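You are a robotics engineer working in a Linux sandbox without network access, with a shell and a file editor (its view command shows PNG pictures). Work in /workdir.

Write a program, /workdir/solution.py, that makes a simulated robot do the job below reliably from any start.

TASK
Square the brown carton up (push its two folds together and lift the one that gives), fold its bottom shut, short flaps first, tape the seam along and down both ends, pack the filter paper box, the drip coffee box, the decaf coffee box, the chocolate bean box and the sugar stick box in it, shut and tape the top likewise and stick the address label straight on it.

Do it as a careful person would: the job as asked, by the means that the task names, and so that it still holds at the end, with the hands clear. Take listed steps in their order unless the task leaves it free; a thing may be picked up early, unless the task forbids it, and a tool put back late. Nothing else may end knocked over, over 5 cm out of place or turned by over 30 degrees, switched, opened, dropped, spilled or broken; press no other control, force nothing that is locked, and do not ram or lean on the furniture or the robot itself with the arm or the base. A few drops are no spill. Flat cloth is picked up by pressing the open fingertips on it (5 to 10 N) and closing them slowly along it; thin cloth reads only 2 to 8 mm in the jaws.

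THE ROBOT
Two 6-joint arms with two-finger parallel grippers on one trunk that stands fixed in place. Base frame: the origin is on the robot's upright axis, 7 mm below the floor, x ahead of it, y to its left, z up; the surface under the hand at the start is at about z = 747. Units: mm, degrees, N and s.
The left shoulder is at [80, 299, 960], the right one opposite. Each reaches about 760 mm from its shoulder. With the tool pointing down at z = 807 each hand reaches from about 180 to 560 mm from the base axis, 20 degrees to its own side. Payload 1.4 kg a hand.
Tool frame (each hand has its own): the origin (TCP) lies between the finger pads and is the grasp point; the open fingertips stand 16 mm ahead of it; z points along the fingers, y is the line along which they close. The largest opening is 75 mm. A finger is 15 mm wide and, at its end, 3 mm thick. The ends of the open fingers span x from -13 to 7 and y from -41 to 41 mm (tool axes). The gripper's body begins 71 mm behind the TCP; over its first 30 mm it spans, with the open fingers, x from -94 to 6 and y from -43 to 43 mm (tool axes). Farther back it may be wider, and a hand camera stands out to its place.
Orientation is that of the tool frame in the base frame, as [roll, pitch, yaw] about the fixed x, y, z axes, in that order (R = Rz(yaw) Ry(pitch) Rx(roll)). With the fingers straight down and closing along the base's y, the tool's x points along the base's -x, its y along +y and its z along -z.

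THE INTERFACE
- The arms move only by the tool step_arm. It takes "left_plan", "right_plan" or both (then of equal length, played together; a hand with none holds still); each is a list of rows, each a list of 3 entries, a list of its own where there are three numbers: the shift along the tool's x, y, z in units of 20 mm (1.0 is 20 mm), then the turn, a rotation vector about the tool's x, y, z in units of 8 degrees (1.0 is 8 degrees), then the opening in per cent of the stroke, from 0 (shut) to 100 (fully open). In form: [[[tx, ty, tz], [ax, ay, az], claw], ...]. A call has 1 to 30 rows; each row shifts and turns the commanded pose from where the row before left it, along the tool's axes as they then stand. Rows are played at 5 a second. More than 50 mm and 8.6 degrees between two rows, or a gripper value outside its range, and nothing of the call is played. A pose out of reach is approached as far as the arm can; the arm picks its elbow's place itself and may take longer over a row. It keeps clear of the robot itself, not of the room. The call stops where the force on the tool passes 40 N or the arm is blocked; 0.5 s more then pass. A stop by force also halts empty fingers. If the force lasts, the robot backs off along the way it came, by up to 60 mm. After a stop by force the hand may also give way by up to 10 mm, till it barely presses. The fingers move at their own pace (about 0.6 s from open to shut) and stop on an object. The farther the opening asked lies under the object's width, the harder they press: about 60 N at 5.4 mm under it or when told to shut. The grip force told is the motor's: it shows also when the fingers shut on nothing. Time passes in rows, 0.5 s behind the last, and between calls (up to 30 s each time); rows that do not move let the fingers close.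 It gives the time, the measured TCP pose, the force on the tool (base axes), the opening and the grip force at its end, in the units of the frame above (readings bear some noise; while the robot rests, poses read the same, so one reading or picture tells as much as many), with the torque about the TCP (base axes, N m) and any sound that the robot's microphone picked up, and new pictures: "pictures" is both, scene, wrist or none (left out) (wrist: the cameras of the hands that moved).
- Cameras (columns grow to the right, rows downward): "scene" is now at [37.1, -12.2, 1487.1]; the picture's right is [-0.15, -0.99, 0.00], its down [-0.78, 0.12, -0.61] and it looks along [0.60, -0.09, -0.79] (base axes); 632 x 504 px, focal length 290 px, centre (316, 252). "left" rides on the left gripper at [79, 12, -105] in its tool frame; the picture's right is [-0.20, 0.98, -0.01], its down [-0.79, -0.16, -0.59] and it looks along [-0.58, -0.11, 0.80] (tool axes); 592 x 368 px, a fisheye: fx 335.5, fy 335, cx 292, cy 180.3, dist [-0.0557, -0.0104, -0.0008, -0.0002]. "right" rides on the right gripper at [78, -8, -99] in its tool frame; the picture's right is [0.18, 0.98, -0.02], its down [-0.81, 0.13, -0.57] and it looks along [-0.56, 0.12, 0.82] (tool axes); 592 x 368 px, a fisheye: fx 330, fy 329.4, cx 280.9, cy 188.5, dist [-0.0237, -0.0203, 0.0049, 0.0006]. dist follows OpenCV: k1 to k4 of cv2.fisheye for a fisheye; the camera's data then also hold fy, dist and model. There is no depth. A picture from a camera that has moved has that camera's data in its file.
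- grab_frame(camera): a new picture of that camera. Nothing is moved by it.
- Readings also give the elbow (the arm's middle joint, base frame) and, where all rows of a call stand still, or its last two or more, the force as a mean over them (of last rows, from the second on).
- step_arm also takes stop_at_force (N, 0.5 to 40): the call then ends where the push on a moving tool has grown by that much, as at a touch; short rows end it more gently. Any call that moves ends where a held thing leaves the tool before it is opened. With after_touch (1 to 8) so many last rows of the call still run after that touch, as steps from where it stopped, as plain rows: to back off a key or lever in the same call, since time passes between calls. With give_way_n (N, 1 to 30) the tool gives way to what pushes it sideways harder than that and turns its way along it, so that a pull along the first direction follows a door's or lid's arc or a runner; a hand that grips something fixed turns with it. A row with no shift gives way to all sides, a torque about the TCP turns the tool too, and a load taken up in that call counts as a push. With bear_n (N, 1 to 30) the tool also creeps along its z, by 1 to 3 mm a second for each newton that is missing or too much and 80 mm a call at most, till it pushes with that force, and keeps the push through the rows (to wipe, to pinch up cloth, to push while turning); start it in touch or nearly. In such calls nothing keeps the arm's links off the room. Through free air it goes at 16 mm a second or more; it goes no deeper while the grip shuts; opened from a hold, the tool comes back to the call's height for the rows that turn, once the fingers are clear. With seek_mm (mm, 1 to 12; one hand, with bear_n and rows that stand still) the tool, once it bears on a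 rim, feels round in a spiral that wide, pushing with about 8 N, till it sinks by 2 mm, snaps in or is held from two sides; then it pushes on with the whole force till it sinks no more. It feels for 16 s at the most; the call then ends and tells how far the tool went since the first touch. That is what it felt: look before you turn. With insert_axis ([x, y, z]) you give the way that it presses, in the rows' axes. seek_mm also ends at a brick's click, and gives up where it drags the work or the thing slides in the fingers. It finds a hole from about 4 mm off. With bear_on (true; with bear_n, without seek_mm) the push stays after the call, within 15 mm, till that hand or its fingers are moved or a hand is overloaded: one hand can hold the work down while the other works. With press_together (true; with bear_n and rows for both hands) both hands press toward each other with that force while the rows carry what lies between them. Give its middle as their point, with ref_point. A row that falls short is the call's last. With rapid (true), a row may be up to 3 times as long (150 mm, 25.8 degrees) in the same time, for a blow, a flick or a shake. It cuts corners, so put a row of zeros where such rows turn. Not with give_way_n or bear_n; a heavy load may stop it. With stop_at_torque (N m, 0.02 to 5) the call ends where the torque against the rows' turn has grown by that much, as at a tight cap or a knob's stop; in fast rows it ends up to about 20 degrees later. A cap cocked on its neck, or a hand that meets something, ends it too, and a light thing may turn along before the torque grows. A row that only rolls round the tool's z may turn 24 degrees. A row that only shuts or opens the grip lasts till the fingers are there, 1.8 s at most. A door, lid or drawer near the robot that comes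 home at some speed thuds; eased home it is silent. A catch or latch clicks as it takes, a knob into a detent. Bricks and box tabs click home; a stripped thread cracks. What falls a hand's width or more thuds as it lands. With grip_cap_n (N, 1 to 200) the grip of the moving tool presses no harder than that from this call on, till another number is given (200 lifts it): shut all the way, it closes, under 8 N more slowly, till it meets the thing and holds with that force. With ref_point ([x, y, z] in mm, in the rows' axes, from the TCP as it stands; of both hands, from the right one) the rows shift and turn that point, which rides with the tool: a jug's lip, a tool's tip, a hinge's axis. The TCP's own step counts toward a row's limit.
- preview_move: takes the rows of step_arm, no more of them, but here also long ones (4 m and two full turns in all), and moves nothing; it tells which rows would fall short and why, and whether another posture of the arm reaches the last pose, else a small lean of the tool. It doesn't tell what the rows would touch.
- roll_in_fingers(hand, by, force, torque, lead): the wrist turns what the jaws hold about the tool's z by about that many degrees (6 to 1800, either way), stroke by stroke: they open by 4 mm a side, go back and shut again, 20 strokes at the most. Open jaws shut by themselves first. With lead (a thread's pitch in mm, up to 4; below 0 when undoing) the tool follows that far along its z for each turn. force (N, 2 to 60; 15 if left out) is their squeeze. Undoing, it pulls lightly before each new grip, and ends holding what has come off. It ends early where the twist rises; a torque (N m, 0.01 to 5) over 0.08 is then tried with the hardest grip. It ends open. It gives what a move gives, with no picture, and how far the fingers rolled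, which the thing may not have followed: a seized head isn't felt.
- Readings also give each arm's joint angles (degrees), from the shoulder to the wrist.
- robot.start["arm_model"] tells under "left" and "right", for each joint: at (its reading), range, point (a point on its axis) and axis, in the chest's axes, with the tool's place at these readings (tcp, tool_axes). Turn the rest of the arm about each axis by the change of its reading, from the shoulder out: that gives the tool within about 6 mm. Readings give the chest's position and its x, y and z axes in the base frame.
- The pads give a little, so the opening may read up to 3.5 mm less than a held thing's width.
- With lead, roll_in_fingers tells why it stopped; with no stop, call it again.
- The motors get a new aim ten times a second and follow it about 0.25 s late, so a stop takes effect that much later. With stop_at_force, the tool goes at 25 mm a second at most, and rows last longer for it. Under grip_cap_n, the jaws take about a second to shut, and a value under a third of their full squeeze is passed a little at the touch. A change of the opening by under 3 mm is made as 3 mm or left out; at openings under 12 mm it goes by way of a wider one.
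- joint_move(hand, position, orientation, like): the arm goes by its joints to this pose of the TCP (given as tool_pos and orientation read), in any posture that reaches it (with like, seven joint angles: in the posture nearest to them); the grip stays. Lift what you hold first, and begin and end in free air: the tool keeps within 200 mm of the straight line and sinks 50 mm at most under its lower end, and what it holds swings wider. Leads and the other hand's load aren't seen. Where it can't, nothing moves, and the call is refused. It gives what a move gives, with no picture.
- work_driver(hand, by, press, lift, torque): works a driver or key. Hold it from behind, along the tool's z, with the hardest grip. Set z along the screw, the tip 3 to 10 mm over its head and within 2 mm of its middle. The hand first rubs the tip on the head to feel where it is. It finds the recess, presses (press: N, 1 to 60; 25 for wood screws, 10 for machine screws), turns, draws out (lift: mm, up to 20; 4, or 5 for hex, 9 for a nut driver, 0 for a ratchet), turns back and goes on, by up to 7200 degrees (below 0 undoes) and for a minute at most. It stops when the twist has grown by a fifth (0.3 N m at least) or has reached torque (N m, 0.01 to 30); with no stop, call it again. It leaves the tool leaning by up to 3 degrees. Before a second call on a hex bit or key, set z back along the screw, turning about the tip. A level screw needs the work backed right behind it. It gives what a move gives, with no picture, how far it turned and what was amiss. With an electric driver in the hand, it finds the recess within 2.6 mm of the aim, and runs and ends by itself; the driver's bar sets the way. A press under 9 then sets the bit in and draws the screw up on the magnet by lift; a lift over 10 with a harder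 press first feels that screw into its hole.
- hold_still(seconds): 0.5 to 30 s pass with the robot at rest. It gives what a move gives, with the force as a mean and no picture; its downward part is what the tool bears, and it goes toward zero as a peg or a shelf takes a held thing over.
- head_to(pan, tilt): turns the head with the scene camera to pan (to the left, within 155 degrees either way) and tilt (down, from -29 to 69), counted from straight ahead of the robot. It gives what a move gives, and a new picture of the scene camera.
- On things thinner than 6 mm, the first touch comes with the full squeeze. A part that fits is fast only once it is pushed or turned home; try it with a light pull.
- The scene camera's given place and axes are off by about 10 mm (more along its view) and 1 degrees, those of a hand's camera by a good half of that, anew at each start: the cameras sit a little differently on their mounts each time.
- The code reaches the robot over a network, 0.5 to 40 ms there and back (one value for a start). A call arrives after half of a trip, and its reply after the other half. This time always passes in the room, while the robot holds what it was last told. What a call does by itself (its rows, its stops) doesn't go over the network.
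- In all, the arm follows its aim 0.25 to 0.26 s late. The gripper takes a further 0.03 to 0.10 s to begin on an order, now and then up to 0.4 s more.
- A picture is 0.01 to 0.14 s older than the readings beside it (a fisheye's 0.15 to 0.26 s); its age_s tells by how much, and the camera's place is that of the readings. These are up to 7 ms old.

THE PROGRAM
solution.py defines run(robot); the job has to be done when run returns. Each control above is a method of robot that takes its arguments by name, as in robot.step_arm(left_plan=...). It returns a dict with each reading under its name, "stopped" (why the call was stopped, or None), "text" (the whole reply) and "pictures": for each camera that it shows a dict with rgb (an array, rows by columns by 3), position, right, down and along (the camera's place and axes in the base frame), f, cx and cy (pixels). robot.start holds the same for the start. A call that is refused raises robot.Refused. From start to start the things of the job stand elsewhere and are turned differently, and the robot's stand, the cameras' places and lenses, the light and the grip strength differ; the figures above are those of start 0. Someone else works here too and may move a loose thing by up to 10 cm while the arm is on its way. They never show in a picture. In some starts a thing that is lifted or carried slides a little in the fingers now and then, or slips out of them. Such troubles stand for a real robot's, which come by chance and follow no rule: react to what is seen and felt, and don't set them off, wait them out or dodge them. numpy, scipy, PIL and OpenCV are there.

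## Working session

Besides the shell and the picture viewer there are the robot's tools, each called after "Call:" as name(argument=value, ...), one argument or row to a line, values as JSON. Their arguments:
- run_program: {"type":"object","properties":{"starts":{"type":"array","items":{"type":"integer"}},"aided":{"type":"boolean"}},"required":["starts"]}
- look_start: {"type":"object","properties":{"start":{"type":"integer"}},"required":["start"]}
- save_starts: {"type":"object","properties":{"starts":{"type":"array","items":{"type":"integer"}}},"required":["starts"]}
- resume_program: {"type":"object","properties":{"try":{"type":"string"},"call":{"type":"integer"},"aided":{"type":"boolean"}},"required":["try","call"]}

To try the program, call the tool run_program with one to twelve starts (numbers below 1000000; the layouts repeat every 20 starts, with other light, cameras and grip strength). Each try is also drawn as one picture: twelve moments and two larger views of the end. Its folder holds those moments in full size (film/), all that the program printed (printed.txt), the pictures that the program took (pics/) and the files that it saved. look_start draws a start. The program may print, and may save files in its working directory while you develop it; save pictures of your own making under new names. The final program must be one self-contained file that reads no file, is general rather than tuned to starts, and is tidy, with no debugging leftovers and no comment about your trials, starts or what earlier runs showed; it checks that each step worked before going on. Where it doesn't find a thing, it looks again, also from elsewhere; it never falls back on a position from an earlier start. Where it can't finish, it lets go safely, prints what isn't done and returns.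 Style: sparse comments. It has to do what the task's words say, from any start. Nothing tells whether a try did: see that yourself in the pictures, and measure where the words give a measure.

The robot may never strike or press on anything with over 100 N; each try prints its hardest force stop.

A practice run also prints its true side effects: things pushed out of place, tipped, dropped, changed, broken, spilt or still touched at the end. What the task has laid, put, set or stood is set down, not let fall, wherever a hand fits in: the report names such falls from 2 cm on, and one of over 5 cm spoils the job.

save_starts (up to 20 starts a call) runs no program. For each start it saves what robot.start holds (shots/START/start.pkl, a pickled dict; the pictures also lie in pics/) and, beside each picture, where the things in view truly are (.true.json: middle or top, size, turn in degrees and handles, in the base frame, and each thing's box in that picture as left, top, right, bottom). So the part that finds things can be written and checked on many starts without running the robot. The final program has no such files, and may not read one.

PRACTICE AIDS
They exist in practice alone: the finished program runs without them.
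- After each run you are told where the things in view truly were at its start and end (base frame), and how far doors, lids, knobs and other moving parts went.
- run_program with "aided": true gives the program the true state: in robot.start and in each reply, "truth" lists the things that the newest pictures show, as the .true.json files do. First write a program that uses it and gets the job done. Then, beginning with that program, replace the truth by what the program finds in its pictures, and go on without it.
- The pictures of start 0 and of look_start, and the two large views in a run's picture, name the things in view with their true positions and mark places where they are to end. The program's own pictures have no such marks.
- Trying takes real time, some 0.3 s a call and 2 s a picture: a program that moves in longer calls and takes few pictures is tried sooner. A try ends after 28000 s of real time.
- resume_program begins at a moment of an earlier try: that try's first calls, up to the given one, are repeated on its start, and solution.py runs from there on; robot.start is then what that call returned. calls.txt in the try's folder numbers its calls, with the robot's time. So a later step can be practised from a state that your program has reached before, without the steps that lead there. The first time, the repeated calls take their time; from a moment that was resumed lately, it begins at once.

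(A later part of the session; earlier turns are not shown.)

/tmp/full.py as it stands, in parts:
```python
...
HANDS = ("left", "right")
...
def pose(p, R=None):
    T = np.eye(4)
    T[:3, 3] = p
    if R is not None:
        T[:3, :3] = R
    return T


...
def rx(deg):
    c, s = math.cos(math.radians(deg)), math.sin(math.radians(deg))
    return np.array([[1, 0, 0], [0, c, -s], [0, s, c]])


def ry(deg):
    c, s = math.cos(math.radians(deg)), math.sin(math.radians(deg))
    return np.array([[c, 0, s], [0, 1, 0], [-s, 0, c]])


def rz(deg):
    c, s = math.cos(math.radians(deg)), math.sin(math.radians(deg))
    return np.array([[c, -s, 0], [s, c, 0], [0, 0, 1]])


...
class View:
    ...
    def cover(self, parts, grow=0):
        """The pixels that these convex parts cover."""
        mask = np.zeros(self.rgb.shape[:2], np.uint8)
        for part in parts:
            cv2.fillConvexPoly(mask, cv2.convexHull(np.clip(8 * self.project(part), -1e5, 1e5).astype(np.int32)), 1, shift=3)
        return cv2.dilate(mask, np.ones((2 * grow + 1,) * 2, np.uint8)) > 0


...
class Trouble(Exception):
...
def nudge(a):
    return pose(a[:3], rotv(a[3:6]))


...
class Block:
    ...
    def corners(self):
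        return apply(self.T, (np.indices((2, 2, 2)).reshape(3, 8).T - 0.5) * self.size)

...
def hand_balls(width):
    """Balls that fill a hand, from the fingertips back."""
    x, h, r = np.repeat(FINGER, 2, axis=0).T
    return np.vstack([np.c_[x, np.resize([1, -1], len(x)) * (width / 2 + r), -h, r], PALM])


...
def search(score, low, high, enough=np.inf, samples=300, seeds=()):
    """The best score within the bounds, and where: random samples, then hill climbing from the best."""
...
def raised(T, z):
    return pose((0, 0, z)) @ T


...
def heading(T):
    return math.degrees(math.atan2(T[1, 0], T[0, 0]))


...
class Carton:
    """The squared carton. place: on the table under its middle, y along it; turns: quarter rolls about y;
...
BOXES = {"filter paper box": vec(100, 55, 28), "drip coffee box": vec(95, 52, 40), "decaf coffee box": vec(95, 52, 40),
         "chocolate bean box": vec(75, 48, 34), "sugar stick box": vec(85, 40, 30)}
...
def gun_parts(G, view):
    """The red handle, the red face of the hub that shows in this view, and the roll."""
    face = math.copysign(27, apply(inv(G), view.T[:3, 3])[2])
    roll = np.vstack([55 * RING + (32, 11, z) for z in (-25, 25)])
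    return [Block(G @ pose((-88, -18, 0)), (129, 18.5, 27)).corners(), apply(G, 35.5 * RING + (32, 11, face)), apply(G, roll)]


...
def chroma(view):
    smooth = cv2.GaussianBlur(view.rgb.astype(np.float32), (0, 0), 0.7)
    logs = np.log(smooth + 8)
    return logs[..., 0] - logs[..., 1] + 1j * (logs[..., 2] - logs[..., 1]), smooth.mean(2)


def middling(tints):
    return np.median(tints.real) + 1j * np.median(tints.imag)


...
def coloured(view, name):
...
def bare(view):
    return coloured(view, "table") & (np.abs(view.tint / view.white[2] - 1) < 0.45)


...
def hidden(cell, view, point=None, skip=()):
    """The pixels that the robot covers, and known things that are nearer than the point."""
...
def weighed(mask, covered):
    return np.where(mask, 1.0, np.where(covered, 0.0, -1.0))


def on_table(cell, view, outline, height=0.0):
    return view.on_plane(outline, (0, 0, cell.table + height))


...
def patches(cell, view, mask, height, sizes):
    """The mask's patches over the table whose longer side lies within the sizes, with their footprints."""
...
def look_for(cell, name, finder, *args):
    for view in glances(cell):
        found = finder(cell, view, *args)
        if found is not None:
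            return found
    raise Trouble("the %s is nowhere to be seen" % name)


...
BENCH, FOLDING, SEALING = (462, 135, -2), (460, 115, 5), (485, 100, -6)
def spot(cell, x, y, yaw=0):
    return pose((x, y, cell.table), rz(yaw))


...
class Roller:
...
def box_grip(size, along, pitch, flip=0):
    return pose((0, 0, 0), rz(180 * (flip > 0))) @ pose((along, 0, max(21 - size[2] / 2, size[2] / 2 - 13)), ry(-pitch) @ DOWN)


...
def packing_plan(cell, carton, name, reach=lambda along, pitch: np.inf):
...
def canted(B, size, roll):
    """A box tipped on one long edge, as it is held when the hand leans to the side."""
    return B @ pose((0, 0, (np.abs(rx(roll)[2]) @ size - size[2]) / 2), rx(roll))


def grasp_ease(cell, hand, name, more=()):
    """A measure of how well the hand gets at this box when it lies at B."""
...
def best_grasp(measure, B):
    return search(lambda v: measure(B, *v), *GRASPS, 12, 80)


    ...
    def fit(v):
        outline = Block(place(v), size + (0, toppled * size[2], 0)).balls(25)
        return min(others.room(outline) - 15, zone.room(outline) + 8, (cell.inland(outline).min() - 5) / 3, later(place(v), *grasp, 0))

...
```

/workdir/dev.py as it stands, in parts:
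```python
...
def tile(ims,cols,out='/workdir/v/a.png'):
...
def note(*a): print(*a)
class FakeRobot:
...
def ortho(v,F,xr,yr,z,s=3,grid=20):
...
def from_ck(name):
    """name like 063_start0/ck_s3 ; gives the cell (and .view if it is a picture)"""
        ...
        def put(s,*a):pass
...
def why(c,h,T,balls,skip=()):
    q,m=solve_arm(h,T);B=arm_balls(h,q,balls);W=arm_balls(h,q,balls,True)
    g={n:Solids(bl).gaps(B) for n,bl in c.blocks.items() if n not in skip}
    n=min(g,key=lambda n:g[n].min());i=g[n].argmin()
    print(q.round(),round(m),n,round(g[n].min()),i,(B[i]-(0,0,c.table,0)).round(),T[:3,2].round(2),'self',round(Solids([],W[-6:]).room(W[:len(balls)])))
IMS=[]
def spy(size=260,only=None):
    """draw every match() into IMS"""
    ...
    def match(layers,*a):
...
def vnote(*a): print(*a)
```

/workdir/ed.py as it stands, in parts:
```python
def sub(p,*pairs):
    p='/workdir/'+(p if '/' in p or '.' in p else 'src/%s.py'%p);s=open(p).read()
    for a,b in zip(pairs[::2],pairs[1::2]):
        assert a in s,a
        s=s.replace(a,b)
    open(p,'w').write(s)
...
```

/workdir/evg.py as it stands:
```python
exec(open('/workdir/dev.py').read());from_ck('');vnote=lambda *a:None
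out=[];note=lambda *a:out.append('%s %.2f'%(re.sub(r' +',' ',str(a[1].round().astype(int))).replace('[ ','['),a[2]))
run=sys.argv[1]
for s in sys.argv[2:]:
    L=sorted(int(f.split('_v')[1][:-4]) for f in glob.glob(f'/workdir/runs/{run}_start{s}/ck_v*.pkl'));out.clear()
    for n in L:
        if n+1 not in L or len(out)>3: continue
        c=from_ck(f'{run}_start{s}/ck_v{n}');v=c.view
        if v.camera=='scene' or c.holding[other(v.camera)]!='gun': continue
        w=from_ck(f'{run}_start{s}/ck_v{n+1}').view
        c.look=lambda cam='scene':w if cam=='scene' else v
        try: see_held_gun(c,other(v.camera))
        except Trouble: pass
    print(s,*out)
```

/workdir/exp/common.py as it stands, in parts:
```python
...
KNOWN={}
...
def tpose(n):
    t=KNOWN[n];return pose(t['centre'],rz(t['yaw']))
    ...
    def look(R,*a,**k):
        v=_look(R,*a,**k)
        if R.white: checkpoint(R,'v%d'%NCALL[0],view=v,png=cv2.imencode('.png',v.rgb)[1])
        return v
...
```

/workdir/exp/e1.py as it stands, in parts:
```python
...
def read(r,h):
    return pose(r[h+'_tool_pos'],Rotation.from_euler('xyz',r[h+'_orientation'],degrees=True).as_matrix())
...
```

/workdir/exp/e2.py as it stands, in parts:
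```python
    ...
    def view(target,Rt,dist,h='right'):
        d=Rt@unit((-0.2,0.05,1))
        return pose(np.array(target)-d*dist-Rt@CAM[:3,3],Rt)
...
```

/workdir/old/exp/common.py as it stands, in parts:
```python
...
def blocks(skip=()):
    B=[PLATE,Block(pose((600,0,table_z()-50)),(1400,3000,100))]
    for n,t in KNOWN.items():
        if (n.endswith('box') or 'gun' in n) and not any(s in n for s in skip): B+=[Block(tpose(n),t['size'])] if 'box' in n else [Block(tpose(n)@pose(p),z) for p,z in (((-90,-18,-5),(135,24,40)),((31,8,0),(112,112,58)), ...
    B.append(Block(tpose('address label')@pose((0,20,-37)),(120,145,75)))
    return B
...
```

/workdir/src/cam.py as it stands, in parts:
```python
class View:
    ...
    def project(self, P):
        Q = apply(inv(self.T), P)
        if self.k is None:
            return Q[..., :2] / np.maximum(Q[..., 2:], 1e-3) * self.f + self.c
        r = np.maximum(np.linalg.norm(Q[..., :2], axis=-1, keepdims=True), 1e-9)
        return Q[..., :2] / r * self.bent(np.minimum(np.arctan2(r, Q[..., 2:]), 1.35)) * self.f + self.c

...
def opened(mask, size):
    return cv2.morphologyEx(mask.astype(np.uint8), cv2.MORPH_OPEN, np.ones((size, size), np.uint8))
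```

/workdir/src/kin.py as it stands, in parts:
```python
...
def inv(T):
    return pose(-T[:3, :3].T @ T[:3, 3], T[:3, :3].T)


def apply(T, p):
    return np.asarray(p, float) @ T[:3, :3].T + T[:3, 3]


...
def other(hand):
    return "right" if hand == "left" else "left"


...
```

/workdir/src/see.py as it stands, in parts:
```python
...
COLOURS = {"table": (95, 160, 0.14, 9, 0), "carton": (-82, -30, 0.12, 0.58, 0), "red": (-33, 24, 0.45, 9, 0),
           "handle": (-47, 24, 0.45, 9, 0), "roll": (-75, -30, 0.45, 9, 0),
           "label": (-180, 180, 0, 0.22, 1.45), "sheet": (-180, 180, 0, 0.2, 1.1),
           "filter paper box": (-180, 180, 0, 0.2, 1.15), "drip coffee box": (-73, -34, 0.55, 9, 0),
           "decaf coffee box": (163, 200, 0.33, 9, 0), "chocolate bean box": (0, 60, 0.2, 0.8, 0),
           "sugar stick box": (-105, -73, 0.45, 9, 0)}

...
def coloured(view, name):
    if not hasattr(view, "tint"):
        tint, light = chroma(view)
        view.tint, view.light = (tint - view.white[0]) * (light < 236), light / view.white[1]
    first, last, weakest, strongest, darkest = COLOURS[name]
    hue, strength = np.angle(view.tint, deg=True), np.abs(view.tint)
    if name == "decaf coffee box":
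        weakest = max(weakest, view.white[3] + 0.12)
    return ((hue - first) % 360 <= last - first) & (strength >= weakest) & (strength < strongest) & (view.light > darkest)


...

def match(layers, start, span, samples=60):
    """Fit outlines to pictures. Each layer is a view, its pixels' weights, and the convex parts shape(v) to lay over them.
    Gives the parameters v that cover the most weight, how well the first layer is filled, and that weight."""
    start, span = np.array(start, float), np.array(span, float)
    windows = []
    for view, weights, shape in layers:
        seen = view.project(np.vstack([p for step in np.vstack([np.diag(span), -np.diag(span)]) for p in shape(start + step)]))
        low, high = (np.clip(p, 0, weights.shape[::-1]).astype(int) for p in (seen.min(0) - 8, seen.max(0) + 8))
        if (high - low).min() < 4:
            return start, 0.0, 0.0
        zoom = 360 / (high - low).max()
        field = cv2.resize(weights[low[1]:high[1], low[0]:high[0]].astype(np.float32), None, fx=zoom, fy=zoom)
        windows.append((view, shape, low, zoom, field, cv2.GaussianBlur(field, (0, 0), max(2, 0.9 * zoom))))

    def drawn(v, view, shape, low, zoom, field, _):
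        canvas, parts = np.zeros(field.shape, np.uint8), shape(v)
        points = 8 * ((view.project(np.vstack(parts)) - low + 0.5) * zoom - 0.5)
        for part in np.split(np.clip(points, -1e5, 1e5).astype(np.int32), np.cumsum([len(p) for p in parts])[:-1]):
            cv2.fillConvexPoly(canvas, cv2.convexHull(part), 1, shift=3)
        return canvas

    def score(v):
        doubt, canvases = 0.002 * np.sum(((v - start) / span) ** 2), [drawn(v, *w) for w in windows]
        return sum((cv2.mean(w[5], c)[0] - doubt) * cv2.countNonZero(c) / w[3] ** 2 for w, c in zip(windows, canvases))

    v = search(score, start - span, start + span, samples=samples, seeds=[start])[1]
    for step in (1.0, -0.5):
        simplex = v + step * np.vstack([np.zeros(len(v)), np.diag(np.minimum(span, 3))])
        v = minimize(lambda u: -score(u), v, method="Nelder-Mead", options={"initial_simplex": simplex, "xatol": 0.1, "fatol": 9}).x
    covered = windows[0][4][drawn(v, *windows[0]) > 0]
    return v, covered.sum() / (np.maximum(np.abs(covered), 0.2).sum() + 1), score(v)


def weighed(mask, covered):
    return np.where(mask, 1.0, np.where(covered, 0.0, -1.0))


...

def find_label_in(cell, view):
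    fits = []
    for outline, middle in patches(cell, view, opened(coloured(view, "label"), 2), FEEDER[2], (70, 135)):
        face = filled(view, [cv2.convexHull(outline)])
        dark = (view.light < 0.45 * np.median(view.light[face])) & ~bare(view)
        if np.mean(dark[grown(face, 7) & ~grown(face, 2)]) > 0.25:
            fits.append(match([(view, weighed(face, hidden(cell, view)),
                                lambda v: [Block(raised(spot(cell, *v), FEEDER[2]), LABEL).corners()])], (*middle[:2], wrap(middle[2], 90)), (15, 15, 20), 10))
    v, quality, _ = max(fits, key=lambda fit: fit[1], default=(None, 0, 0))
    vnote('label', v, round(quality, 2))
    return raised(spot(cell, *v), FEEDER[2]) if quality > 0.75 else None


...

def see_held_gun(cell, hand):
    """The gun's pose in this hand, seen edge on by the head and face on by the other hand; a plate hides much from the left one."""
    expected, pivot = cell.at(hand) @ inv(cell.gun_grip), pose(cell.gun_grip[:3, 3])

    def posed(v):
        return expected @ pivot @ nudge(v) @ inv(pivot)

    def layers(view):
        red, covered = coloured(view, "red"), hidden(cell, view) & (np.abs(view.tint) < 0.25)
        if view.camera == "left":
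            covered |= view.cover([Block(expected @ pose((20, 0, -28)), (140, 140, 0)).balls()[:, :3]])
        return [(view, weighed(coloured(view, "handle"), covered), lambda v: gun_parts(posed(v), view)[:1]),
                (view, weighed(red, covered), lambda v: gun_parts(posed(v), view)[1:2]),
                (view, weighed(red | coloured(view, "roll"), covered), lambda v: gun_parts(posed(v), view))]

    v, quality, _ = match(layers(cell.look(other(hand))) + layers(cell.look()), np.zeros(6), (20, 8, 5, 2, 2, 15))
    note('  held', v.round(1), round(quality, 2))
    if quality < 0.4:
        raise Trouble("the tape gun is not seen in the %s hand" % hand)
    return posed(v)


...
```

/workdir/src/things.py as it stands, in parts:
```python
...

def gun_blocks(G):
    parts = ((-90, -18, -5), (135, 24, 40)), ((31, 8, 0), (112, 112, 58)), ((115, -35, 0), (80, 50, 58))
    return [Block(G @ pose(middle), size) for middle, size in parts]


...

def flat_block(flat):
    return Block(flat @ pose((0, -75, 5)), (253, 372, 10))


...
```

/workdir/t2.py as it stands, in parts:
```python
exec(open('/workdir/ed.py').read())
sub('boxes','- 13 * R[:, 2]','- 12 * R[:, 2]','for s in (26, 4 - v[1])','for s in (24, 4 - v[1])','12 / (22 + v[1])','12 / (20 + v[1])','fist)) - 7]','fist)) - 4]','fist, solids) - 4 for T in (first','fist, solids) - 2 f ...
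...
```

```bash
cd /workdir && sed -n 50,110p dev.py; cat > /tmp/a.py <<'E'
exec(open('/workdir/dev.py').read())
D={n:[] for n in BOXES};done=set()
for d in sorted(glob.glob('runs/07[4-9]_start*')+glob.glob('runs/080_start*'))[::-1]:
    s=d.split('start')[1]
    L=sorted(int(f.split('_v')[1][:-4]) for f in glob.glob(d+'/ck_v*.pkl'))
    L=[n for n in L if 56<=n<=62]
    if s in done or not L: continue
    done.add(s);c=from_ck(f'{d[5:]}/ck_v{L[1]}');v=c.view
    if v.camera!='scene': continue
    coloured(v,'red')
    for name in BOXES:
        m=v.cover([Block(raised(tpose(name),BOXES[name][2]/2),BOXES[name]*(.8,.7,0)).corners()])
        D[name].append(middling(v.tint[m]))
print(len(done))
for n,t in D.items():
    t=np.array(t);print(n,'re',np.percentile(t.real,(0,50,100)).round(2).tolist(),'im',np.percentile(t.imag,(0,50,100)).round(2).tolist(),'hue',np.percentile((np.angle(t,deg=True)+130)%360-130,(0,5,50,95,100)).round(),'clip',np.percentile(np.angle(t.real+1j*np.maximum(t.imag,-1.1),deg=True),(0,50,100)).round())
E
python3 /tmp/a.py
```

```text
    c=Cell.__new__(Cell);c.table=min(t['foot_top_z'][0] for n,t in K.items() if n.endswith('box'))
    c.blocks={'trunk':TRUNK,'table':[Block(pose((600,0,c.table-50)),(1400,3000,100))]}
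    for n,t in K.items():
        if n.endswith('box') and boxes: c.blocks[n]=[Block(tp(n),t['size'])]
    c.gun_home=tp('red tape gun');c.blocks['gun']=gun_blocks(c.gun_home)
    c.blocks['feeder']=[Block(tp('address label')@pose((0,20,-37)),(120,145,75))]
    k=K['brown carton inside'];c.flat=pose((*k['top'][:2],c.table),rz(k['yaw']+90))@pose((44.5,0,0))
    if boxes: c.blocks['carton']=[Block(c.flat@pose((0,-75,6)),(253,372,12))]
    c.K=K;return c
def from_ck(name):
    """name like 063_start0/ck_s3 ; gives the cell (and .view if it is a picture)"""
    os.environ['DRY']=os.environ['KEEP']='1';d=os.getcwd();os.chdir('/tmp/dry_start0')
    if 'back_' not in globals(): exec(open('/workdir/exp/common.py').read().replace("LOG=open('log.txt','w')","LOG=sys.stdout"),globals())
    os.chdir(d)
    if not name: return
    class F(FakeRobot):
        r={}
        def put(s,*a):pass
    c,x=resumed(F(0),(name if name[0]=='/' else '/workdir/runs/'+name)+'.pkl')
    if 'view' in x: c.view=x['view'];c.view.rgb=cv2.imdecode(x['png'],1);c.view.white=c.white[c.view.camera]
    return c
def why(c,h,T,balls,skip=()):
    q,m=solve_arm(h,T);B=arm_balls(h,q,balls);W=arm_balls(h,q,balls,True)
    g={n:Solids(bl).gaps(B) for n,bl in c.blocks.items() if n not in skip}
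    n=min(g,key=lambda n:g[n].min());i=g[n].argmin()
    print(q.round(),round(m),n,round(g[n].min()),i,(B[i]-(0,0,c.table,0)).round(),T[:3,2].round(2),'self',round(Solids([],W[-6:]).room(W[:len(balls)])))
IMS=[]
def spy(size=260,only=None):
    """draw every match() into IMS"""
    global match
    M=match
    def match(layers,*a):
        out=M(layers,*a);v=out[0]
        view,w,shape=layers[-1];P=view.project(np.vstack(shape(v)));c=(P.max(0)+P.min(0))/2;r=np.ptp(P,axis=0).max()*0.72;k=size/(2*r)
        A=np.array([[k,0,(r-c[0])*k],[0,k,(r-c[1])*k]])
        for im,sh in [((255*(view.rgb/255.)**0.7).astype(np.uint8),shape)]+[(np.dstack([(w*100+128).astype(np.uint8)]*3),sh) for _,w,sh in layers][:only]:
            im=cv2.warpAffine(im,A,(size,size),flags=cv2.INTER_NEAREST)
            for p in sh(v): cv2.polylines(im,[cv2.convexHull(((view.project(p)-c+r)*k).round().astype(np.int32))],True,(0,255,0))
            IMS.append(im)
        return out
def vnote(*a): print(*a)
26
filter paper box re [-0.02, 0.0, 0.02] im [-0.05, 0.0, 0.05] hue [-125.  -94.   46.  139.  193.] clip [-167.   19.  142.]
drip coffee box re [0.44, 0.55, 0.65] im [-1.85, -0.95, -0.51] hue [-74. -69. -59. -49. -49.] clip [-65. -59. -49.]
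decaf coffee box re [-0.76, -0.56, -0.51] im [-0.07, 0.02, 0.07] hue [173. 173. 178. 184. 187.] clip [-178.  175.  179.]
chocolate bean box re [0.38, 0.43, 0.48] im [0.1, 0.22, 0.31] hue [12. 15. 27. 33. 34.] clip [12. 27. 34.]
sugar stick box re [0.11, 0.15, 0.22] im [-1.5, -1.03, -0.87] hue [-85. -85. -81. -78. -77.] clip [-85. -81. -77.]
```

```bash
cd /workdir && cat > /tmp/e.py <<'E'
exec(open('/workdir/ed.py').read())
sub('see','''        tint, light = chroma(view)
        view.tint, view.light = (tint - view.white[0]) * (light < 236), light / view.white[1]
''','''        tint, light = chroma(view)
        view.tint, view.light = (tint - view.white[0]) * (light < 236), light / view.white[1]
        view.tint.imag = np.maximum(view.tint.imag, -1.1)
''','(-73, -34, 0.55','(-72, -34, 0.55','(-105, -73, 0.45','(-105, -72, 0.45',
'''        if (high - low).min() < 4:
            return start, 0.0, 0.0
''','''        if (high - low).min() < 4:
            if windows:
                continue
            return start, 0.0, 0.0
''')
E
cat ed.py; python3 /tmp/e.py; python3 evg.py 080 241 220 19; python3 vw.py 080_start220 from=55 | cut -c1-200
```

```text
def sub(p,*pairs):
    p='/workdir/'+(p if '/' in p or '.' in p else 'src/%s.py'%p);s=open(p).read()
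    for a,b in zip(pairs[::2],pairs[1::2]):
        assert a in s,a
        s=s.replace(a,b)
    open(p,'w').write(s)
def put(p,name,text):
    import re
    p='/workdir/'+(p if '/' in p or '.' in p else 'src/%s.py'%p);s=open(p).read()
    m=re.search(r'^(def|class) %s\b.*?(?=^\S|\Z)'%name,s,re.S|re.M)
    assert m,name
    s=s[:m.start()]+(text.strip('\n')+'\n\n\n' if text else '')+s[m.end():]
    open(p,'w').write(s.rstrip('\n')+'\n')
241 [-8 -2 -3 0 -1 0] 0.93 [-1 -3 -3 -2 0 -1] 0.93 [-2 -3 -2 -1 0 -1] 0.95
220 [1 -4 -2 -2 -1 -1] 0.92 [2 1 2 -3 0 -2] 0.99 [-2 0 -1 0 1 0] 1.00 [1 2 -4 -2 -1 -1] 0.95
19 [4 1 2 0 -2 0] 0.93 [-1 1 2 -3 0 -2] 0.99 [3 2 -2 -1 2 1] 0.99 [3 2 -2 -3 1 -1] 0.95
55 56 57 58 59 60 65l 76 81l 92 97l 108 113l 117 120 126 127 128 129 130 131 132 135 156 159 162 175 178 181 191 194 204 205 208 220 224 252 255 267 268 270r 282l 283 291r 292 296 345r 346 355l 356 36
```

```bash
cd /workdir && cat > /tmp/a.py <<'E'
exec(open('/workdir/dev.py').read())
c=from_ck('080_start220/ck_v130');n='filter paper box'
for k in BOXES: b=c.blocks[k][0];print(k[:5],b.T[:2,3].round(),round(heading(b.T)),tpose(k)[:2,3],KNOWN[k]['yaw'])
B=c.blocks[n][0].T;size=BOXES[n];print(c.table,c.blocks['sheet'][0].T[:3,3])
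for h in HANDS:
    v=best_grasp(grasp_ease(c,h,n),B);print(h,v);why(c,h,canted(B,size,v[1][3])@box_grip(size,*v[1][:3]),hand_balls(size[1]+18),(n,'table'))
carton = Carton(spot(c, *BENCH), 3)
print(packing_plan(c,carton,n)[:2])
for along in (-39,-26,-13,0,13,26,39):
    print(along,[round(packing_plan(c,carton,n,lambda a,p:30-3*abs(a-along)-3*abs(p-pitch))[0]) for pitch in (-20,-10,0,10,20,30,40,48)])
E
python3 /tmp/a.py
```

```text
filte [639. 109.] -67 [641. 110.] 114.0
drip  [381. 446.] -10 [382. 448.] -10.0
decaf [593. 439.] 76 [593. 439.] 76.0
choco [490. 436.] -80 [490. 436.] -80.0
sugar [322. 359.] 9 [324. 360.] 8.0
737.3100596410407 [772.9 -44.1 867. ]
left (np.float64(41.249744009941736), array([-15.7,  34. ,  -0. ,  11.7]))
[ 15.  63.  64.  23.  70. -50.] 22 sheet 44 0 [670. 135.  20.   2.] [ 0.4 -0.5 -0.8] self 234
right (np.float64(-156.60342563928418), array([-26. ,  37.6,   0.5,  12. ]))
[ 28.  88.  14.  63.  53. -84.] -54 carton -6 4 [523.  20.   6.   2.] [-0.1  0.6 -0.8] self 197
(np.float64(6.866950365928313), array([39. , -8.7]))
-39 [-20, -25, -29, -36, -40, -40, -40, -40]
-26 [-10, -18, -29, -36, -40, -40, -40, -40]
-13 [-2, -10, -23, -36, -40, -40, -40, -40]
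0 [-2, -3, -16, -28, -40, -40, -40, -40]
13 [0, 0, -9, -21, -35, -40, -40, -40]
26 [3, 5, -2, -14, -26, -38, -40, -40]
39 [-1, 6, 5, -6, -18, -29, -39, -40]
```

```bash
cd /workdir && sed -n 90,220p exp/common.py; cat exp/full.py dryall.sh dsum mk.sh; cat dry.py | head -70
```

```text
            for b in g*(k!='trunk'): b.T=raised(b.T,dz)
if DRY:
    Rig.at=lambda s,h:s.aim(h)
    Rig.joints=lambda s,h:s.arms[h].q
    Rig.opening=lambda s,h:s.arms[h].width or (getattr(s,'dry_width',22) if s.holding[h] in BOXES or sys._getframe(1).f_code.co_name=='take_box' else 22 if s.holding[h] or sys._getframe(1).f_code.co_name=='grip_gun' else 3)
    if 'KEEP' not in os.environ:
        Rig.look=lambda *a,**k:None
        find_gun_in=lambda c,v,*a:c.gun_home
        find_label_in=lambda c,v,*a:c.label
        find_flat_in=lambda c,v:c.flat
        DICE=np.random.default_rng(START);J=float(START>=2000)
        def find_carton_in(c,v,*a):
            if not hasattr(c.carton,'seen'):
                c.carton.place=c.carton.place@pose((*J*DICE.uniform(-6,6,2),0),rz(J*DICE.uniform(-3.5,3.5)));c.carton.seen=1
            return c.carton
        find_box_in=lambda c,v,n:c.blocks[n][0]
        confirm_box=lambda c,h,n:c.blocks[n][0].T
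        seam_is_taped=lambda c:True
        fit_label=lambda c,e,p,s:e@pose(p+J*vec(*DICE.uniform(-4,4,2),0),rz(J*DICE.uniform(-6,6)))@pose(-p)
        see_held_gun=lambda R,h:R.at(h)@inv(pose(GUN_GRIPS[h][:3,3])@nudge(J*DICE.uniform(-1,1,6)*(9,4,3,3,2,4))@pose(-GUN_GRIPS[h][:3,3])@GUN_GRIPS[h])
else:
    _look=Rig.look
    def look(R,*a,**k):
        v=_look(R,*a,**k)
        if R.white: checkpoint(R,'v%d'%NCALL[0],view=v,png=cv2.imencode('.png',v.rgb)[1])
        return v
    Rig.look=look
    _see_carton=see_carton
    def see_carton(R,*a):
        P0=R.carton.place;c=_see_carton(R,*a);D=inv(P0)@c.place;s=''
        if 'brown carton' in KNOWN:
            t=KNOWN['brown carton'];yaw=wrap(t['yaw']+90,180)
            p=np.array(t['centre'])-rz(yaw)@ry(90*c.turns+90)@vec(77,3,0);s='err %s %d tilt %g'%((c.place[:2,3]-p[:2]).round(),round(heading(c.place)-yaw),t['tilt'])
        note('carton@%d'%NCALL[0],c.turns,c.place[:2,3].round(),round(heading(c.place)),'off',D[:2,3].round(),round(heading(D)),'shear',round(c.shear),c.flaps[c.turns//2].round(),s)
        return c
def run_steps(R,first=0,last=99,cached=False):
    for i,(name,step) in enumerate(STEPS):
        if first<=i<=last:
            note('STEP',i,name,'call',NCALL[0],'t',round(R.last['time_s']),time.strftime('%H:%M'),'cpu',round(time.process_time()));checkpoint(R,'s%d'%i)
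            if not persist(R,cached_ready if i==0 and (cached or DRY) else step,1 if DRY else TRIES): note('GAVE UP');break
    else: note('STEP',min(last+1,len(STEPS)),'END call',NCALL[0]);checkpoint(R,'s%d'%min(last+1,len(STEPS)))
TRIES=4
def vnote(*a):
    if 'KEEP' in os.environ: note(*a)
def run(robot):
    R=Cell(robot);truth(robot.start)
    try: run_steps(R)
    except Exception: note('CRASH',traceback.format_exc()[-900:])
    away(robot)
#!/bin/bash
cd /workdir; cat $(for f in $(cat src/ORDER); do echo src/$f.py; done) exp/common.py exp/full.py > /tmp/full.py
echo ${@:-$(seq 0 19)} | tr ' ' '\n' | OMP_NUM_THREADS=1 OPENBLAS_NUM_THREADS=1 SOL=/tmp/full.py xargs -P2 -I{} sh -c 'python3 dry.py $((1000+{})) > /tmp/dryout{}.txt 2>&1'
#!/bin/bash
for n in "$@"; do f=/tmp/dry_start$n/log.txt; echo -n "$n $(grep -h ^table $f | cut -c7-): "; grep -E 'TROUBLE|edge|tight|GAVE|END' $f | sed -E 's/:[0-9]+//g; s/ +/ /g; s/STEP 11 //; s/ call.*//' | uniq | cut -c1-110 | tr '\n' '|'; grep -B3 Error /tmp/dryout$((n-1000)).txt; echo; done
#!/bin/bash
cd /workdir; cat $(for f in $(cat src/ORDER); do echo src/$f.py; done) exp/common.py exp/$1.py > solution.py; python3 -m py_compile solution.py; python3 dry.py $2 | tail -3; date +%H:%M
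import sys,os,pickle,json,runpy,traceback,numpy as np
from scipy.spatial.transform import Rotation as Ro
n=int(sys.argv[1]) if len(sys.argv)>1 else 0
os.makedirs(f'/tmp/dry_start{n}',exist_ok=True);os.chdir(f'/tmp/dry_start{n}');os.environ['DRY']='1'
class Dry:
    class Refused(Exception): pass
    def __init__(s):
        s.start=pickle.load(open(f'/workdir/shots/{n%20}/start.pkl','rb'));s.start['stopped']=None
        s.r=dict(s.start,text='');s.dry=True
    def put(s,h,p,R): s.r[h+'_tool_pos']=p;s.r[h+'_orientation']=R.as_euler('xyz',degrees=True)
    def step_arm(s,**kw):
        for h in ('left','right'):
            if h+'_plan' in kw:
                p=np.array(s.r[h+'_tool_pos'],float);R=Ro.from_euler('xyz',s.r[h+'_orientation'],degrees=True)
                for t,a,w in kw[h+'_plan']:
                    p=p+R.apply(np.array(t)*20);R=R*Ro.from_rotvec(np.array(a)*8,degrees=True)
                s.put(h,p,R);s.r[h+'_opening']=w*0.75;k=len(kw[h+'_plan'])
        s.r['time_s']+=0.5+k/5
        return dict(s.r)
    def __getattr__(s,name): return lambda **kw: dict(s.r)
try: runpy.run_path(os.environ.get('SOL','/workdir/solution.py'))['run'](Dry());print('dry ok')
except Exception: print(''.join(traceback.format_exc().splitlines(True)[-9:])[-1200:])
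os.system('grep -v -e "t=" -e "^(" log.txt | tail -12 | cut -c1-200; tail -1 log.txt | cut -c1-60')
```

```bash
cd /workdir && W=125 ./lg 080 5 1 1 | grep -v '!call'; W=125 ./lg 080 5 6 7 | grep -v '^moved\|^carton@'
```

```text
STEP 1 make room call 55 t 72 12:06 cpu 10
shift drip left 28 [-10 24 -1 11 -1 0 440 380 0]
 hover [-1 1] -1 1.0
 drip [2 1 -5] 0 tilt 2 
 drip [9 -3 -1] 0
shift decaf left 15 [-12 15 0 10 -1 0 576 398 -25]
 hover [-2 2] -1 0.98
 decaf [2 -7 -2] -1 tilt 1 
TROUBLE stopped in row 6 (left hand): the held thing left the tool make_room:2483 clear_boxes:2178 shift_box:2102
shift sugar left 10 [-26 45 0 -5 -1 1 387 454 -6]
 hover [0 1] 0 0.96
TROUBLE stopped in row 5 (left hand): the held thing left the tool make_room:2483 clear_boxes:2178 shift_box:2099
shift sugar left 10 [-26 44 -1 -5 -1 0 387 454 -6]
 hover [5 0] -2 0.99
 sugar [3 -6 -54] -3
TROUBLE stopped in row 1 (left hand): the held thing left the tool make_room:2483 clear_boxes:2178 shift_box:2101
shift sugar left 10 [-25 42 -1 -5 -1 -3 388 455 -7]
 hover [-2 4] -1 0.93
 sugar [7 -5 -2] -2 tilt 1 
 sugar [10 -4 -1] -1
left [('choco', np.True_), ('filte', np.True_)]
dragged t=272 l[390 148 763] e[-17 5 -3] F[1 -3 7] o40 r[439 -59 765] e[3 12 -1] F[-1 -1 10] o40 C[398 114 739] y-76 t0 bw=17
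left [('choco', np.True_), ('filte', np.True_)]
dragged t=298 l[413 141 765] e[7 -3 -1] F[-2 1 7] o40 r[422 -73 762] e[-14 -1 -3] F[0 2 9] o40 C[424 106 741] y-89 t1 bw=178 
left [('choco', np.True_), ('filte', np.True_)]
dragged t=324 l[388 146 763] e[-18 2 -3] F[3 -1 6] o40 r[442 -61 765] e[6 11 -1] F[-2 -1 9] o40 C[396 114 739] y-75 t0 bw=178
left [('choco', np.True_), ('filte', np.True_)]
dragged t=350 l[411 141 764] e[5 -3 -1] F[-1 1 7] o40 r[423 -75 763] e[-14 -3 -3] F[1 2 9] o40 C[423 106 740] y-89 t1 bw=178 
fetch chocolate -125 -8 [3.1 53.8 -17.5 43.4 -120.8] [636 64] 34
 hover [6 -1] 1 0.98
 choco [6 -10 -1] -9
shift chocolate left 6 [-17 37 -1 -8 -1 2 346 373 84]
 hover [-3 3] -1 0.91
 choco [2 -5 0] -2 tilt 2 
 choco [2 -4 -1] -1
fetch filter -95 -7 [3 45.4 -23.3 41.1 -112.9] [682 238] 49
 hover [11 -6] 1 1.0
 filte [7 -7 -1] -1
fetch filter -1 -2 [3 5 -0.4 28.5 95.6] [684 246] 46
left [('filte', np.True_)]
STEP 6 turn it top up call 466 t 931 12:27 cpu 166
fetch filter -1 -2 [3 5 3 28.2 96.3] [684 246] 46
left [('filte', np.True_)]
STEP 7 pack the boxes call 500 t 1011 12:29 cpu 184
pack filter 6 [-19 48] -89
fetch filter -1 -2 [3 5 3 28.2 96.3] [684 246] 46
 edge 0.0 pack_box take_box travel
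 edge 0.0 pack_boxes pack_box take_box
 edge 0.0 pack_boxes pack_box take_box
 edge 0.0 pack_boxes pack_box take_box
 hover [12 1] 1 1.0
 edge 0.0 pack_boxes pack_box take_box
 edge -0.5 pack_box take_box go
 filte [0 -6 -1] -2
 edge -0.3 pack_boxes pack_box travel
 !call 533 the left forearm leant on something, up to 9 N
in t=1081 l[478 197 799] e[12 -9 34] F[-3 -1 5] o54 C[535 202 790] y-90 t90 bbf=90 bw=88 fbf=90 ltf=93 rbf=97 
 !call 535 the left forearm leant on something, up to 9 N
TROUBLE the filter does not go down into its place pack_boxes:2513 pack_box:2250
 edge -0.5 free_hands put_back travel
 edge -0.1 free_hands put_back go
 edge -0.5 free_hands put_back let_go
 edge -0.2 free_hands rest travel
pack filter 7 [39 40] -63
fetch filter 0 -1 [0.1 5 47.4 5.5 125] [669 264] 147
 edge 0.0 pack_box take_box travel
 edge 0.0 pack_boxes pack_box take_box
 edge 0.0 pack_boxes pack_box take_box
 edge 0.0 pack_boxes pack_box take_box
 hover [-24 -11] 83 0.92
TROUBLE the filter is not where it was pack_boxes:2513 pack_box:2241 take_box:2034 confirm_box:1309
pack filter 7 [39 40] -63
fetch filter 0 -1 [0.1 5 47.4 5.5 125] [669 264] 147
 edge 0.0 pack_box take_box travel
 edge 0.0 pack_boxes pack_box take_box
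 edge 0.0 pack_boxes pack_box take_box
 edge 0.0 pack_boxes pack_box take_box
 hover [-12 -15] 79 0.98
 edge -0.2 pack_box take_box let_go
TROUBLE the left hand missed the filter pack_boxes:2513 pack_box:2241 take_box:2042
pack filter 7 [-0.1 48] -82
fetch filter 0 -1 [1.7 5 -24.3 10.6 123.5] [668 215] 47
 hover [-14 6] 10 0.75
TROUBLE the left hand cannot reach [660 222 820] pack_boxes:2513 pack_box:2241 take_box:2035 move:369
GAVE UP
```

```bash
cd /workdir && cat > /tmp/a.py <<'E'
exec(open('/workdir/dev.py').read())
c=from_ck('079_start5/ck_v514');view=c.view
mask=coloured(view,'red');al=mask|coloured(view,'roll')
P=lambda v:raised(spot(c,*v),29)@pose((0,0,0),rx(180))
cov=~bare(view)
best=max((match([(view,weighed(mask,False),lambda v:gun_parts(P(v),view)[:1]),(view,weighed(al,cov),lambda v:gun_parts(P(v),view))],(480,50,y),(60,60,25),100) for y in(-60,-30)),key=lambda o:o[2]);print(best)
ims=[ortho(view,P(best[0]),(-170,170),(-80,80),-28,2)]
c=from_ck('080_start233/ck_v346');view=c.view
G=pose((464,44,828),rz(-95)@ry(48.7)@rx(-90))
ims.append(ortho(view,G,(-170,170),(-80,80),-28,2))
tile(ims,1)
E
python3 /tmp/a.py
```

```text
(array([470.3,  53.2, -45.7]), np.float32(0.7684651), np.float64(1155.366095679157))
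```

View /workdir/v/a.png

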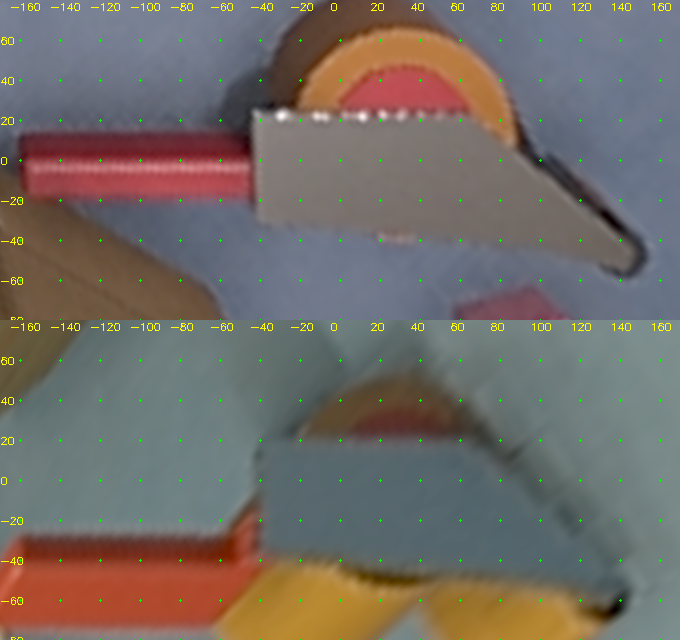

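```bash
cd /workdir && cat src/cam.py | sed -n 1,60p; grep -n "^def " src/kin.py src/fold.py src/label.py src/calib.py | cut -d: -f3- | tr '\n' ' '; cat > /tmp/e.py <<'E'
exec(open('/workdir/ed.py').read())
sub('things','''

def gun_blocks(G):''','''GUN_PLATE = np.array([[x, y, -28] for x, y in ((-42, 23), (70, 23), (146, -50), (138, -56), (-41, -34))], float)
# How it can lie on the table: hub up, plate up, and three ways on edge.
GUN_RESTS = [pose((0, 0, z), ry(pitch) @ rx(roll))
             for z, pitch, roll in ((29, 0, 0), (29, 0, 180), (86, 48, -90), (52, -23, -90), (41, -5, 90))]


def gun_blocks(G):''','''def flat_block(flat):''','''def gun_screen(G, view):
    return [apply(G, GUN_PLATE)] * int(apply(inv(G), view.T[:3, 3])[2] < -30)


def flat_block(flat):''')
put('see','match','''
def match(layers, start, span, samples=60):
    """Fit outlines to pictures. Each layer is a view, its pixels' weights, the convex parts shape(v) to lay over them,
    and perhaps parts that screen these. Gives the v that covers the most weight, how well the first layer is filled, and that weight."""
    start, span = np.array(start, float), np.array(span, float)
    windows = []
    for view, weights, *shapes in layers:
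        seen = view.project(np.vstack([p for step in np.vstack([np.diag(span), -np.diag(span)]) for p in shapes[0](start + step)]))
        low, high = (np.clip(p, 0, weights.shape[::-1]).astype(int) for p in (seen.min(0) - 8, seen.max(0) + 8))
        if (high - low).min() > 3:
            zoom = 360 / (high - low).max()
            field = cv2.resize(weights[low[1]:high[1], low[0]:high[0]].astype(np.float32), None, fx=zoom, fy=zoom)
            windows.append((view, shapes, low, zoom, field, cv2.GaussianBlur(field, (0, 0), max(2, 0.9 * zoom))))
        elif not windows:
            return start, 0.0, 0.0

    def drawn(v, view, shapes, low, zoom, field, _):
        canvas = np.zeros(field.shape, np.uint8)
        for ink, parts in zip((1, 0), (shape(v) for shape in shapes)):
            if parts:
                points = 8 * ((view.project(np.vstack(parts)) - low + 0.5) * zoom - 0.5)
                for part in np.split(np.clip(points, -1e5, 1e5).astype(np.int32), np.cumsum([len(p) for p in parts])[:-1]):
                    cv2.fillConvexPoly(canvas, cv2.convexHull(part), ink, shift=3)
        return canvas

    def score(v):
        doubt, canvases = 0.002 * np.sum(((v - start) / span) ** 2), [drawn(v, *w) for w in windows]
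        return sum((cv2.mean(w[5], c)[0] - doubt) * cv2.countNonZero(c) / w[3] ** 2 for w, c in zip(windows, canvases))

    v = search(score, start - span, start + span, samples=samples, seeds=[start])[1]
    for step in (1.0, -0.5):
        simplex = v + step * np.vstack([np.zeros(len(v)), np.diag(np.minimum(span, 3))])
        v = minimize(lambda u: -score(u), v, method="Nelder-Mead", options={"initial_simplex": simplex, "xatol": 0.1, "fatol": 9}).x
    covered = windows[0][4][drawn(v, *windows[0]) > 0]
    return v, covered.sum() / (np.maximum(np.abs(covered), 0.2).sum() + 1), score(v)
''')
sub('see','''def find_label_in(cell, view):''','''def gun_layers(view, covered, posed):
    red = coloured(view, "red")
    masks = (coloured(view, "handle"), slice(1)), (red, slice(1, 2)), (red | coloured(view, "roll"), slice(3))
    return [(view, weighed(mask, covered), lambda v, part=part: gun_parts(posed(v), view)[part], lambda v: gun_screen(posed(v), view))
            for mask, part in masks]


def find_fallen_gun_in(cell, view, expected=None):
    """Tries each way of lying, turned all round about whatever may be the handle."""
    handle, fits = pose((-88, -18, 0)), []
    lookalikes = view.cover([b.corners() for name in ("carton", "drip coffee box") for b in cell.blocks.get(name, [])])
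    own = (coloured(view, "red") | coloured(view, "roll")) & ~lookalikes

    def guesses():
        for outline, _ in patches(cell, view, opened(coloured(view, "red"), 2), 48, (30, 230)):
            for rest in GUN_RESTS:
                at = on_table(cell, view, outline, (rest @ handle)[2, 3]).mean(0)
                yield max((pose(at, rz(turn) @ rest[:3, :3]) @ inv(handle) for turn in range(0, 360, 12)),
                          key=lambda G: np.sum(own[view.cover(gun_parts(G, view)) & ~view.cover(gun_screen(G, view))] - 0.4))

    for G in guesses() if expected is None else [expected]:
        def posed(v):
            pivot = pose((G @ handle)[:3, 3], rz(heading(G)))
            return pivot @ pose((*v[:2], 0), rz(v[2]) @ ry(v[3])) @ inv(pivot) @ G

        covered = hidden(cell, view, G[:3, 3], ["gun"])
        v, quality, weight = match(gun_layers(view, covered, posed)[::-1], np.zeros(4), (20, 20, 12, 3), 20)
        vnote('  fallen', G[:3, 3].round(), round(heading(G)), v.round(), round(quality, 2), round(weight))
        if quality > 0.65 and np.mean(coloured(view, "red")[view.cover(gun_parts(posed(v), view)[:1])]) > 0.3:
            fits.append((weight, posed(v)))
    return max(fits, key=lambda fit: fit[0], default=(0, None))[1]


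def find_label_in(cell, view):''')
put('see','see_gun','''
def see_gun(cell, finder=find_gun_in):
    G = look_for(cell, "tape gun", finder)
    cell.blocks["gun"] = gun_blocks(G)
    return G
''')
put('see','see_held_gun','''
def see_held_gun(cell, hand):
    """The gun's pose in this hand, seen edge on by the head and face on by the other hand."""
    expected, pivot = cell.at(hand) @ inv(cell.gun_grip), pose(cell.gun_grip[:3, 3])

    def posed(v):
        return expected @ pivot @ nudge(v) @ inv(pivot)

    def layers(view):
        return gun_layers(view, hidden(cell, view) & coloured(view, "grey"), posed)

    v, quality, _ = match(layers(cell.look(other(hand))) + layers(cell.look()), np.zeros(6), (20, 8, 5, 2, 2, 15))
    note('  held', v.round(1), round(quality, 2))
    if quality < 0.4:
        raise Trouble("the tape gun is not seen in the %s hand" % hand)
    return posed(v)
''')
sub('see','''"roll": (-75, -30, 0.45, 9, 0),''','''"roll": (-75, -30, 0.45, 9, 0), "grey": (-180, 180, 0, 0.25, 0),''')
E
python3 /tmp/e.py; python3 evg.py 080 241 220 19 16 222 251; cat > /tmp/a.py <<'E'
exec(open('/workdir/dev.py').read())
for ck in ('079_start5/ck_v514','080_start233/ck_v346','080_start233/ck_v371','080_start241/ck_v281'):
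    c=from_ck(ck);t=time.time();G=find_fallen_gun_in(c,c.view);print(ck,G[:3,3].round(),round(heading(G)),G[2,:3],round(time.time()-t))
E
python3 /tmp/a.py
```

```text
class View:
    def __init__(self, pic):
        self.rgb = np.ascontiguousarray(pic["rgb"])
        M = np.column_stack([pic["right"], pic["down"], pic["along"]]).astype(float)
        u, _, vt = np.linalg.svd(M)
        self.T = pose(pic["position"], u @ vt)
        self.f = vec(pic["f"], pic.get("fy", pic["f"]))
        self.c = vec(pic["cx"], pic["cy"]) - 0.5
        self.k = np.array(pic["dist"], float) if "dist" in pic else None

    def bent(self, t):
        k, s = self.k, t * t
        return t * (1 + s * (k[0] + s * (k[1] + s * (k[2] + s * k[3]))))

    def project(self, P):
        Q = apply(inv(self.T), P)
        if self.k is None:
            return Q[..., :2] / np.maximum(Q[..., 2:], 1e-3) * self.f + self.c
        r = np.maximum(np.linalg.norm(Q[..., :2], axis=-1, keepdims=True), 1e-9)
        return Q[..., :2] / r * self.bent(np.minimum(np.arctan2(r, Q[..., 2:]), 1.35)) * self.f + self.c

    def rays(self, px):
        u = (np.asarray(px, float) - self.c) / self.f
        r = np.maximum(np.linalg.norm(u, axis=-1, keepdims=True), 1e-9)
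        if self.k is None:
            t = np.arctan(r)
        else:
            table = np.linspace(0, 1.35, 400)
            t = np.interp(r, np.maximum.accumulate(self.bent(table)), table)
        return np.concatenate([u / r * np.sin(t), np.cos(t)], -1) @ self.T[:3, :3].T

    def on_plane(self, px, point, normal=UP):
        d, o = self.rays(px), self.T[:3, 3]
        return o + d * (np.dot(np.asarray(point, float) - o, normal) / (d @ normal))[..., None]

    def sample(self, P, image=None):
        uv = self.project(P).astype(np.float32)
        return cv2.remap(self.rgb if image is None else image, uv[..., 0], uv[..., 1], cv2.INTER_LINEAR)

    def cover(self, parts, grow=0):
        """The pixels that these convex parts cover."""
        mask = np.zeros(self.rgb.shape[:2], np.uint8)
        for part in parts:
            cv2.fillConvexPoly(mask, cv2.convexHull(np.clip(8 * self.project(part), -1e5, 1e5).astype(np.int32)), 1, shift=3)
        return cv2.dilate(mask, np.ones((2 * grow + 1,) * 2, np.uint8)) > 0


def opened(mask, size):
    return cv2.morphologyEx(mask.astype(np.uint8), cv2.MORPH_OPEN, np.ones((size, size), np.uint8))
def vec(*a): def unit(v): def rot(axis, deg): def rotv(v): def logr(R): def pose(p, R=None): def inv(T): def apply(T, p): def axes(z, x=None, y=None): def blend(A, B, s): def wrap(a, period=360.0): def side(hand): def other(hand): def rx(deg): def ry(deg): def rz(deg): def foot(hand): def chain(hand, q): def solve_arm(hand, T): def jacobian(hand, q): def squaring_stage(flat, v, angle, force=0, off=0, dip=None): def squaring_plan(cell, flat): def squaring_spot(cell): def dragging_touch(cell, hand, places): def drag_flat(cell, goal, force=8): def square_up(cell): def spring(angle): def flap_stroke(cell, hand, bearing, touch, width, style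, last, usual, low, high, beside=()): def short_stroke(cell, hand, last): def long_strokes(cell): def push_flaps(cell, strokes, *steps, **kw): def fold_short_flaps(cell, last): def crease(cell, strokes, angles, steady=lambda push: {}): def tuck_short_flaps(cell, near): def press_long_flaps(cell, near, far): def fold_bottom(cell): def fold_top(cell): def label_grip(skew=10, flip=-1): def bent(grip, bend, twist=0): def peeling_way(label, skew, flip, bend, twist): def peeling_plan(cell): def hold_label(cell, hand, grip): def peel_label(cell): def fit_label(cell, expected, pivot, span): def show_label(cell, hand, place): def facing_head(point): def meeting_ease(cell, label): def label_meeting(cell): def pass_label(cell): def laying_way(cell, target): def pinning_hand(cell, target, beside): def lay_label(cell): def label_on_lid(cell): def rub_label(cell): def stick_label(cell): def find_fingertips(views, mount): def feature_tracks(views): def summed(index, values, n): def bundle_adjust(tracks, poses, extra, spread): def fit_calibration(rig, views): def survey(rig): 241 [-5 -2 -3 0 -1 1] 0.99 [2 -2 -3 0 -1 0] 0.99 [1 -3 -2 0 -1 -1] 1.00
220 [4 -4 -2 -1 -1 -1] 0.99 [2 1 2 -3 0 -2] 0.99 [-2 0 -1 0 1 0] 1.00 [3 1 -3 -2 -1 -1] 0.99
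19 [5 1 2 0 -2 0] 1.00 [-1 1 2 -3 0 -2] 0.99 [3 2 -2 -1 2 1] 0.99 [4 2 -2 -2 0 -1] 0.99
16 [4 2 6 -2 -2 -2] 0.98 [2 -2 1 -3 0 -1] 0.98 [0 2 -1 -4 1 0] 0.99 [5 5 -2 -2 -1 -3] 0.96
222 [4 -3 2 -2 -2 -2] 0.97 [1 -3 1 -2 0 -2] 0.98 [-1 0 1 0 1 1] 0.99 [3 4 0 -3 0 -1] 0.97
251 [0 0 -1 -1 -2 -1] 0.98 [3 4 2 -2 0 -2] 0.98 [-4 0 2 -3 0 0] 0.99 [6 0 -4 0 0 0] 0.97
  fallen [457.  54. 766.] -72 [9. 5. 2. 4.] -0.18 -382
  fallen [473.  66. 766.] -36 [ 9.  2. -9.  0.] 0.53 987
  fallen [385. 100. 823.] -12 [-6.  7.  1. -1.] -0.19 -6
  fallen [419.  44. 789.] -84 [4. 1. 6. 2.] 0.01 82
  fallen [463.  60. 778.] -60 [7. 2. 2. 6.] -0.11 10
  fallen [438.  82. 766.] 108 [31.  4. -1.  7.] -0.3 -690
  fallen [422.  70. 766.] 144 [20.  1. -1.  0.] 0.36 401
  fallen [442.  -5. 823.] -12 [6. 2. 6. 2.] -0.05 17
  fallen [420.  69. 789.] 132 [ 55. -15. -22.   3.] -0.18 -433
  fallen [433.  68. 778.] 132 [27.  1. -2.  3.] 0.03 -179Traceback (most recent call last):
  File "/tmp/a.py", line 3, in <module>
    c=from_ck(ck);t=time.time();G=find_fallen_gun_in(c,c.view);print(ck,G[:3,3].round(),round(heading(G)),G[2,:3],round(time.time()-t))
                                                                        ~^^^^^^
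TypeError: 'NoneType' object is not subscriptable
```

```bash
cd /workdir && sed -i 's/view,w,shape=layers\[-1\]/view,w,shape=max(layers,key=lambda l:len(l[2](v)))[:3]/; s/for _,w,sh in layers/for _,w,sh,*_ in layers/' dev.py && cat > /tmp/a.py <<'E'
exec(open('/workdir/dev.py').read())
c=from_ck('079_start5/ck_v514');spy(220)
find_fallen_gun_in(c,c.view,spot(c,470,53,-46)@GUN_RESTS[1])
c=from_ck('080_start233/ck_v346')
find_fallen_gun_in(c,c.view,spot(c,464,44,-95)@GUN_RESTS[2])
tile(IMS,4)
E
python3 /tmp/a.py
```

```text
  fallen [470.  53. 766.] -46 [-2. -0.  0. -0.] 0.53 991
  fallen [464.  44. 829.] -95 [ 3.  2. -1.  0.] 0.65 1038
```

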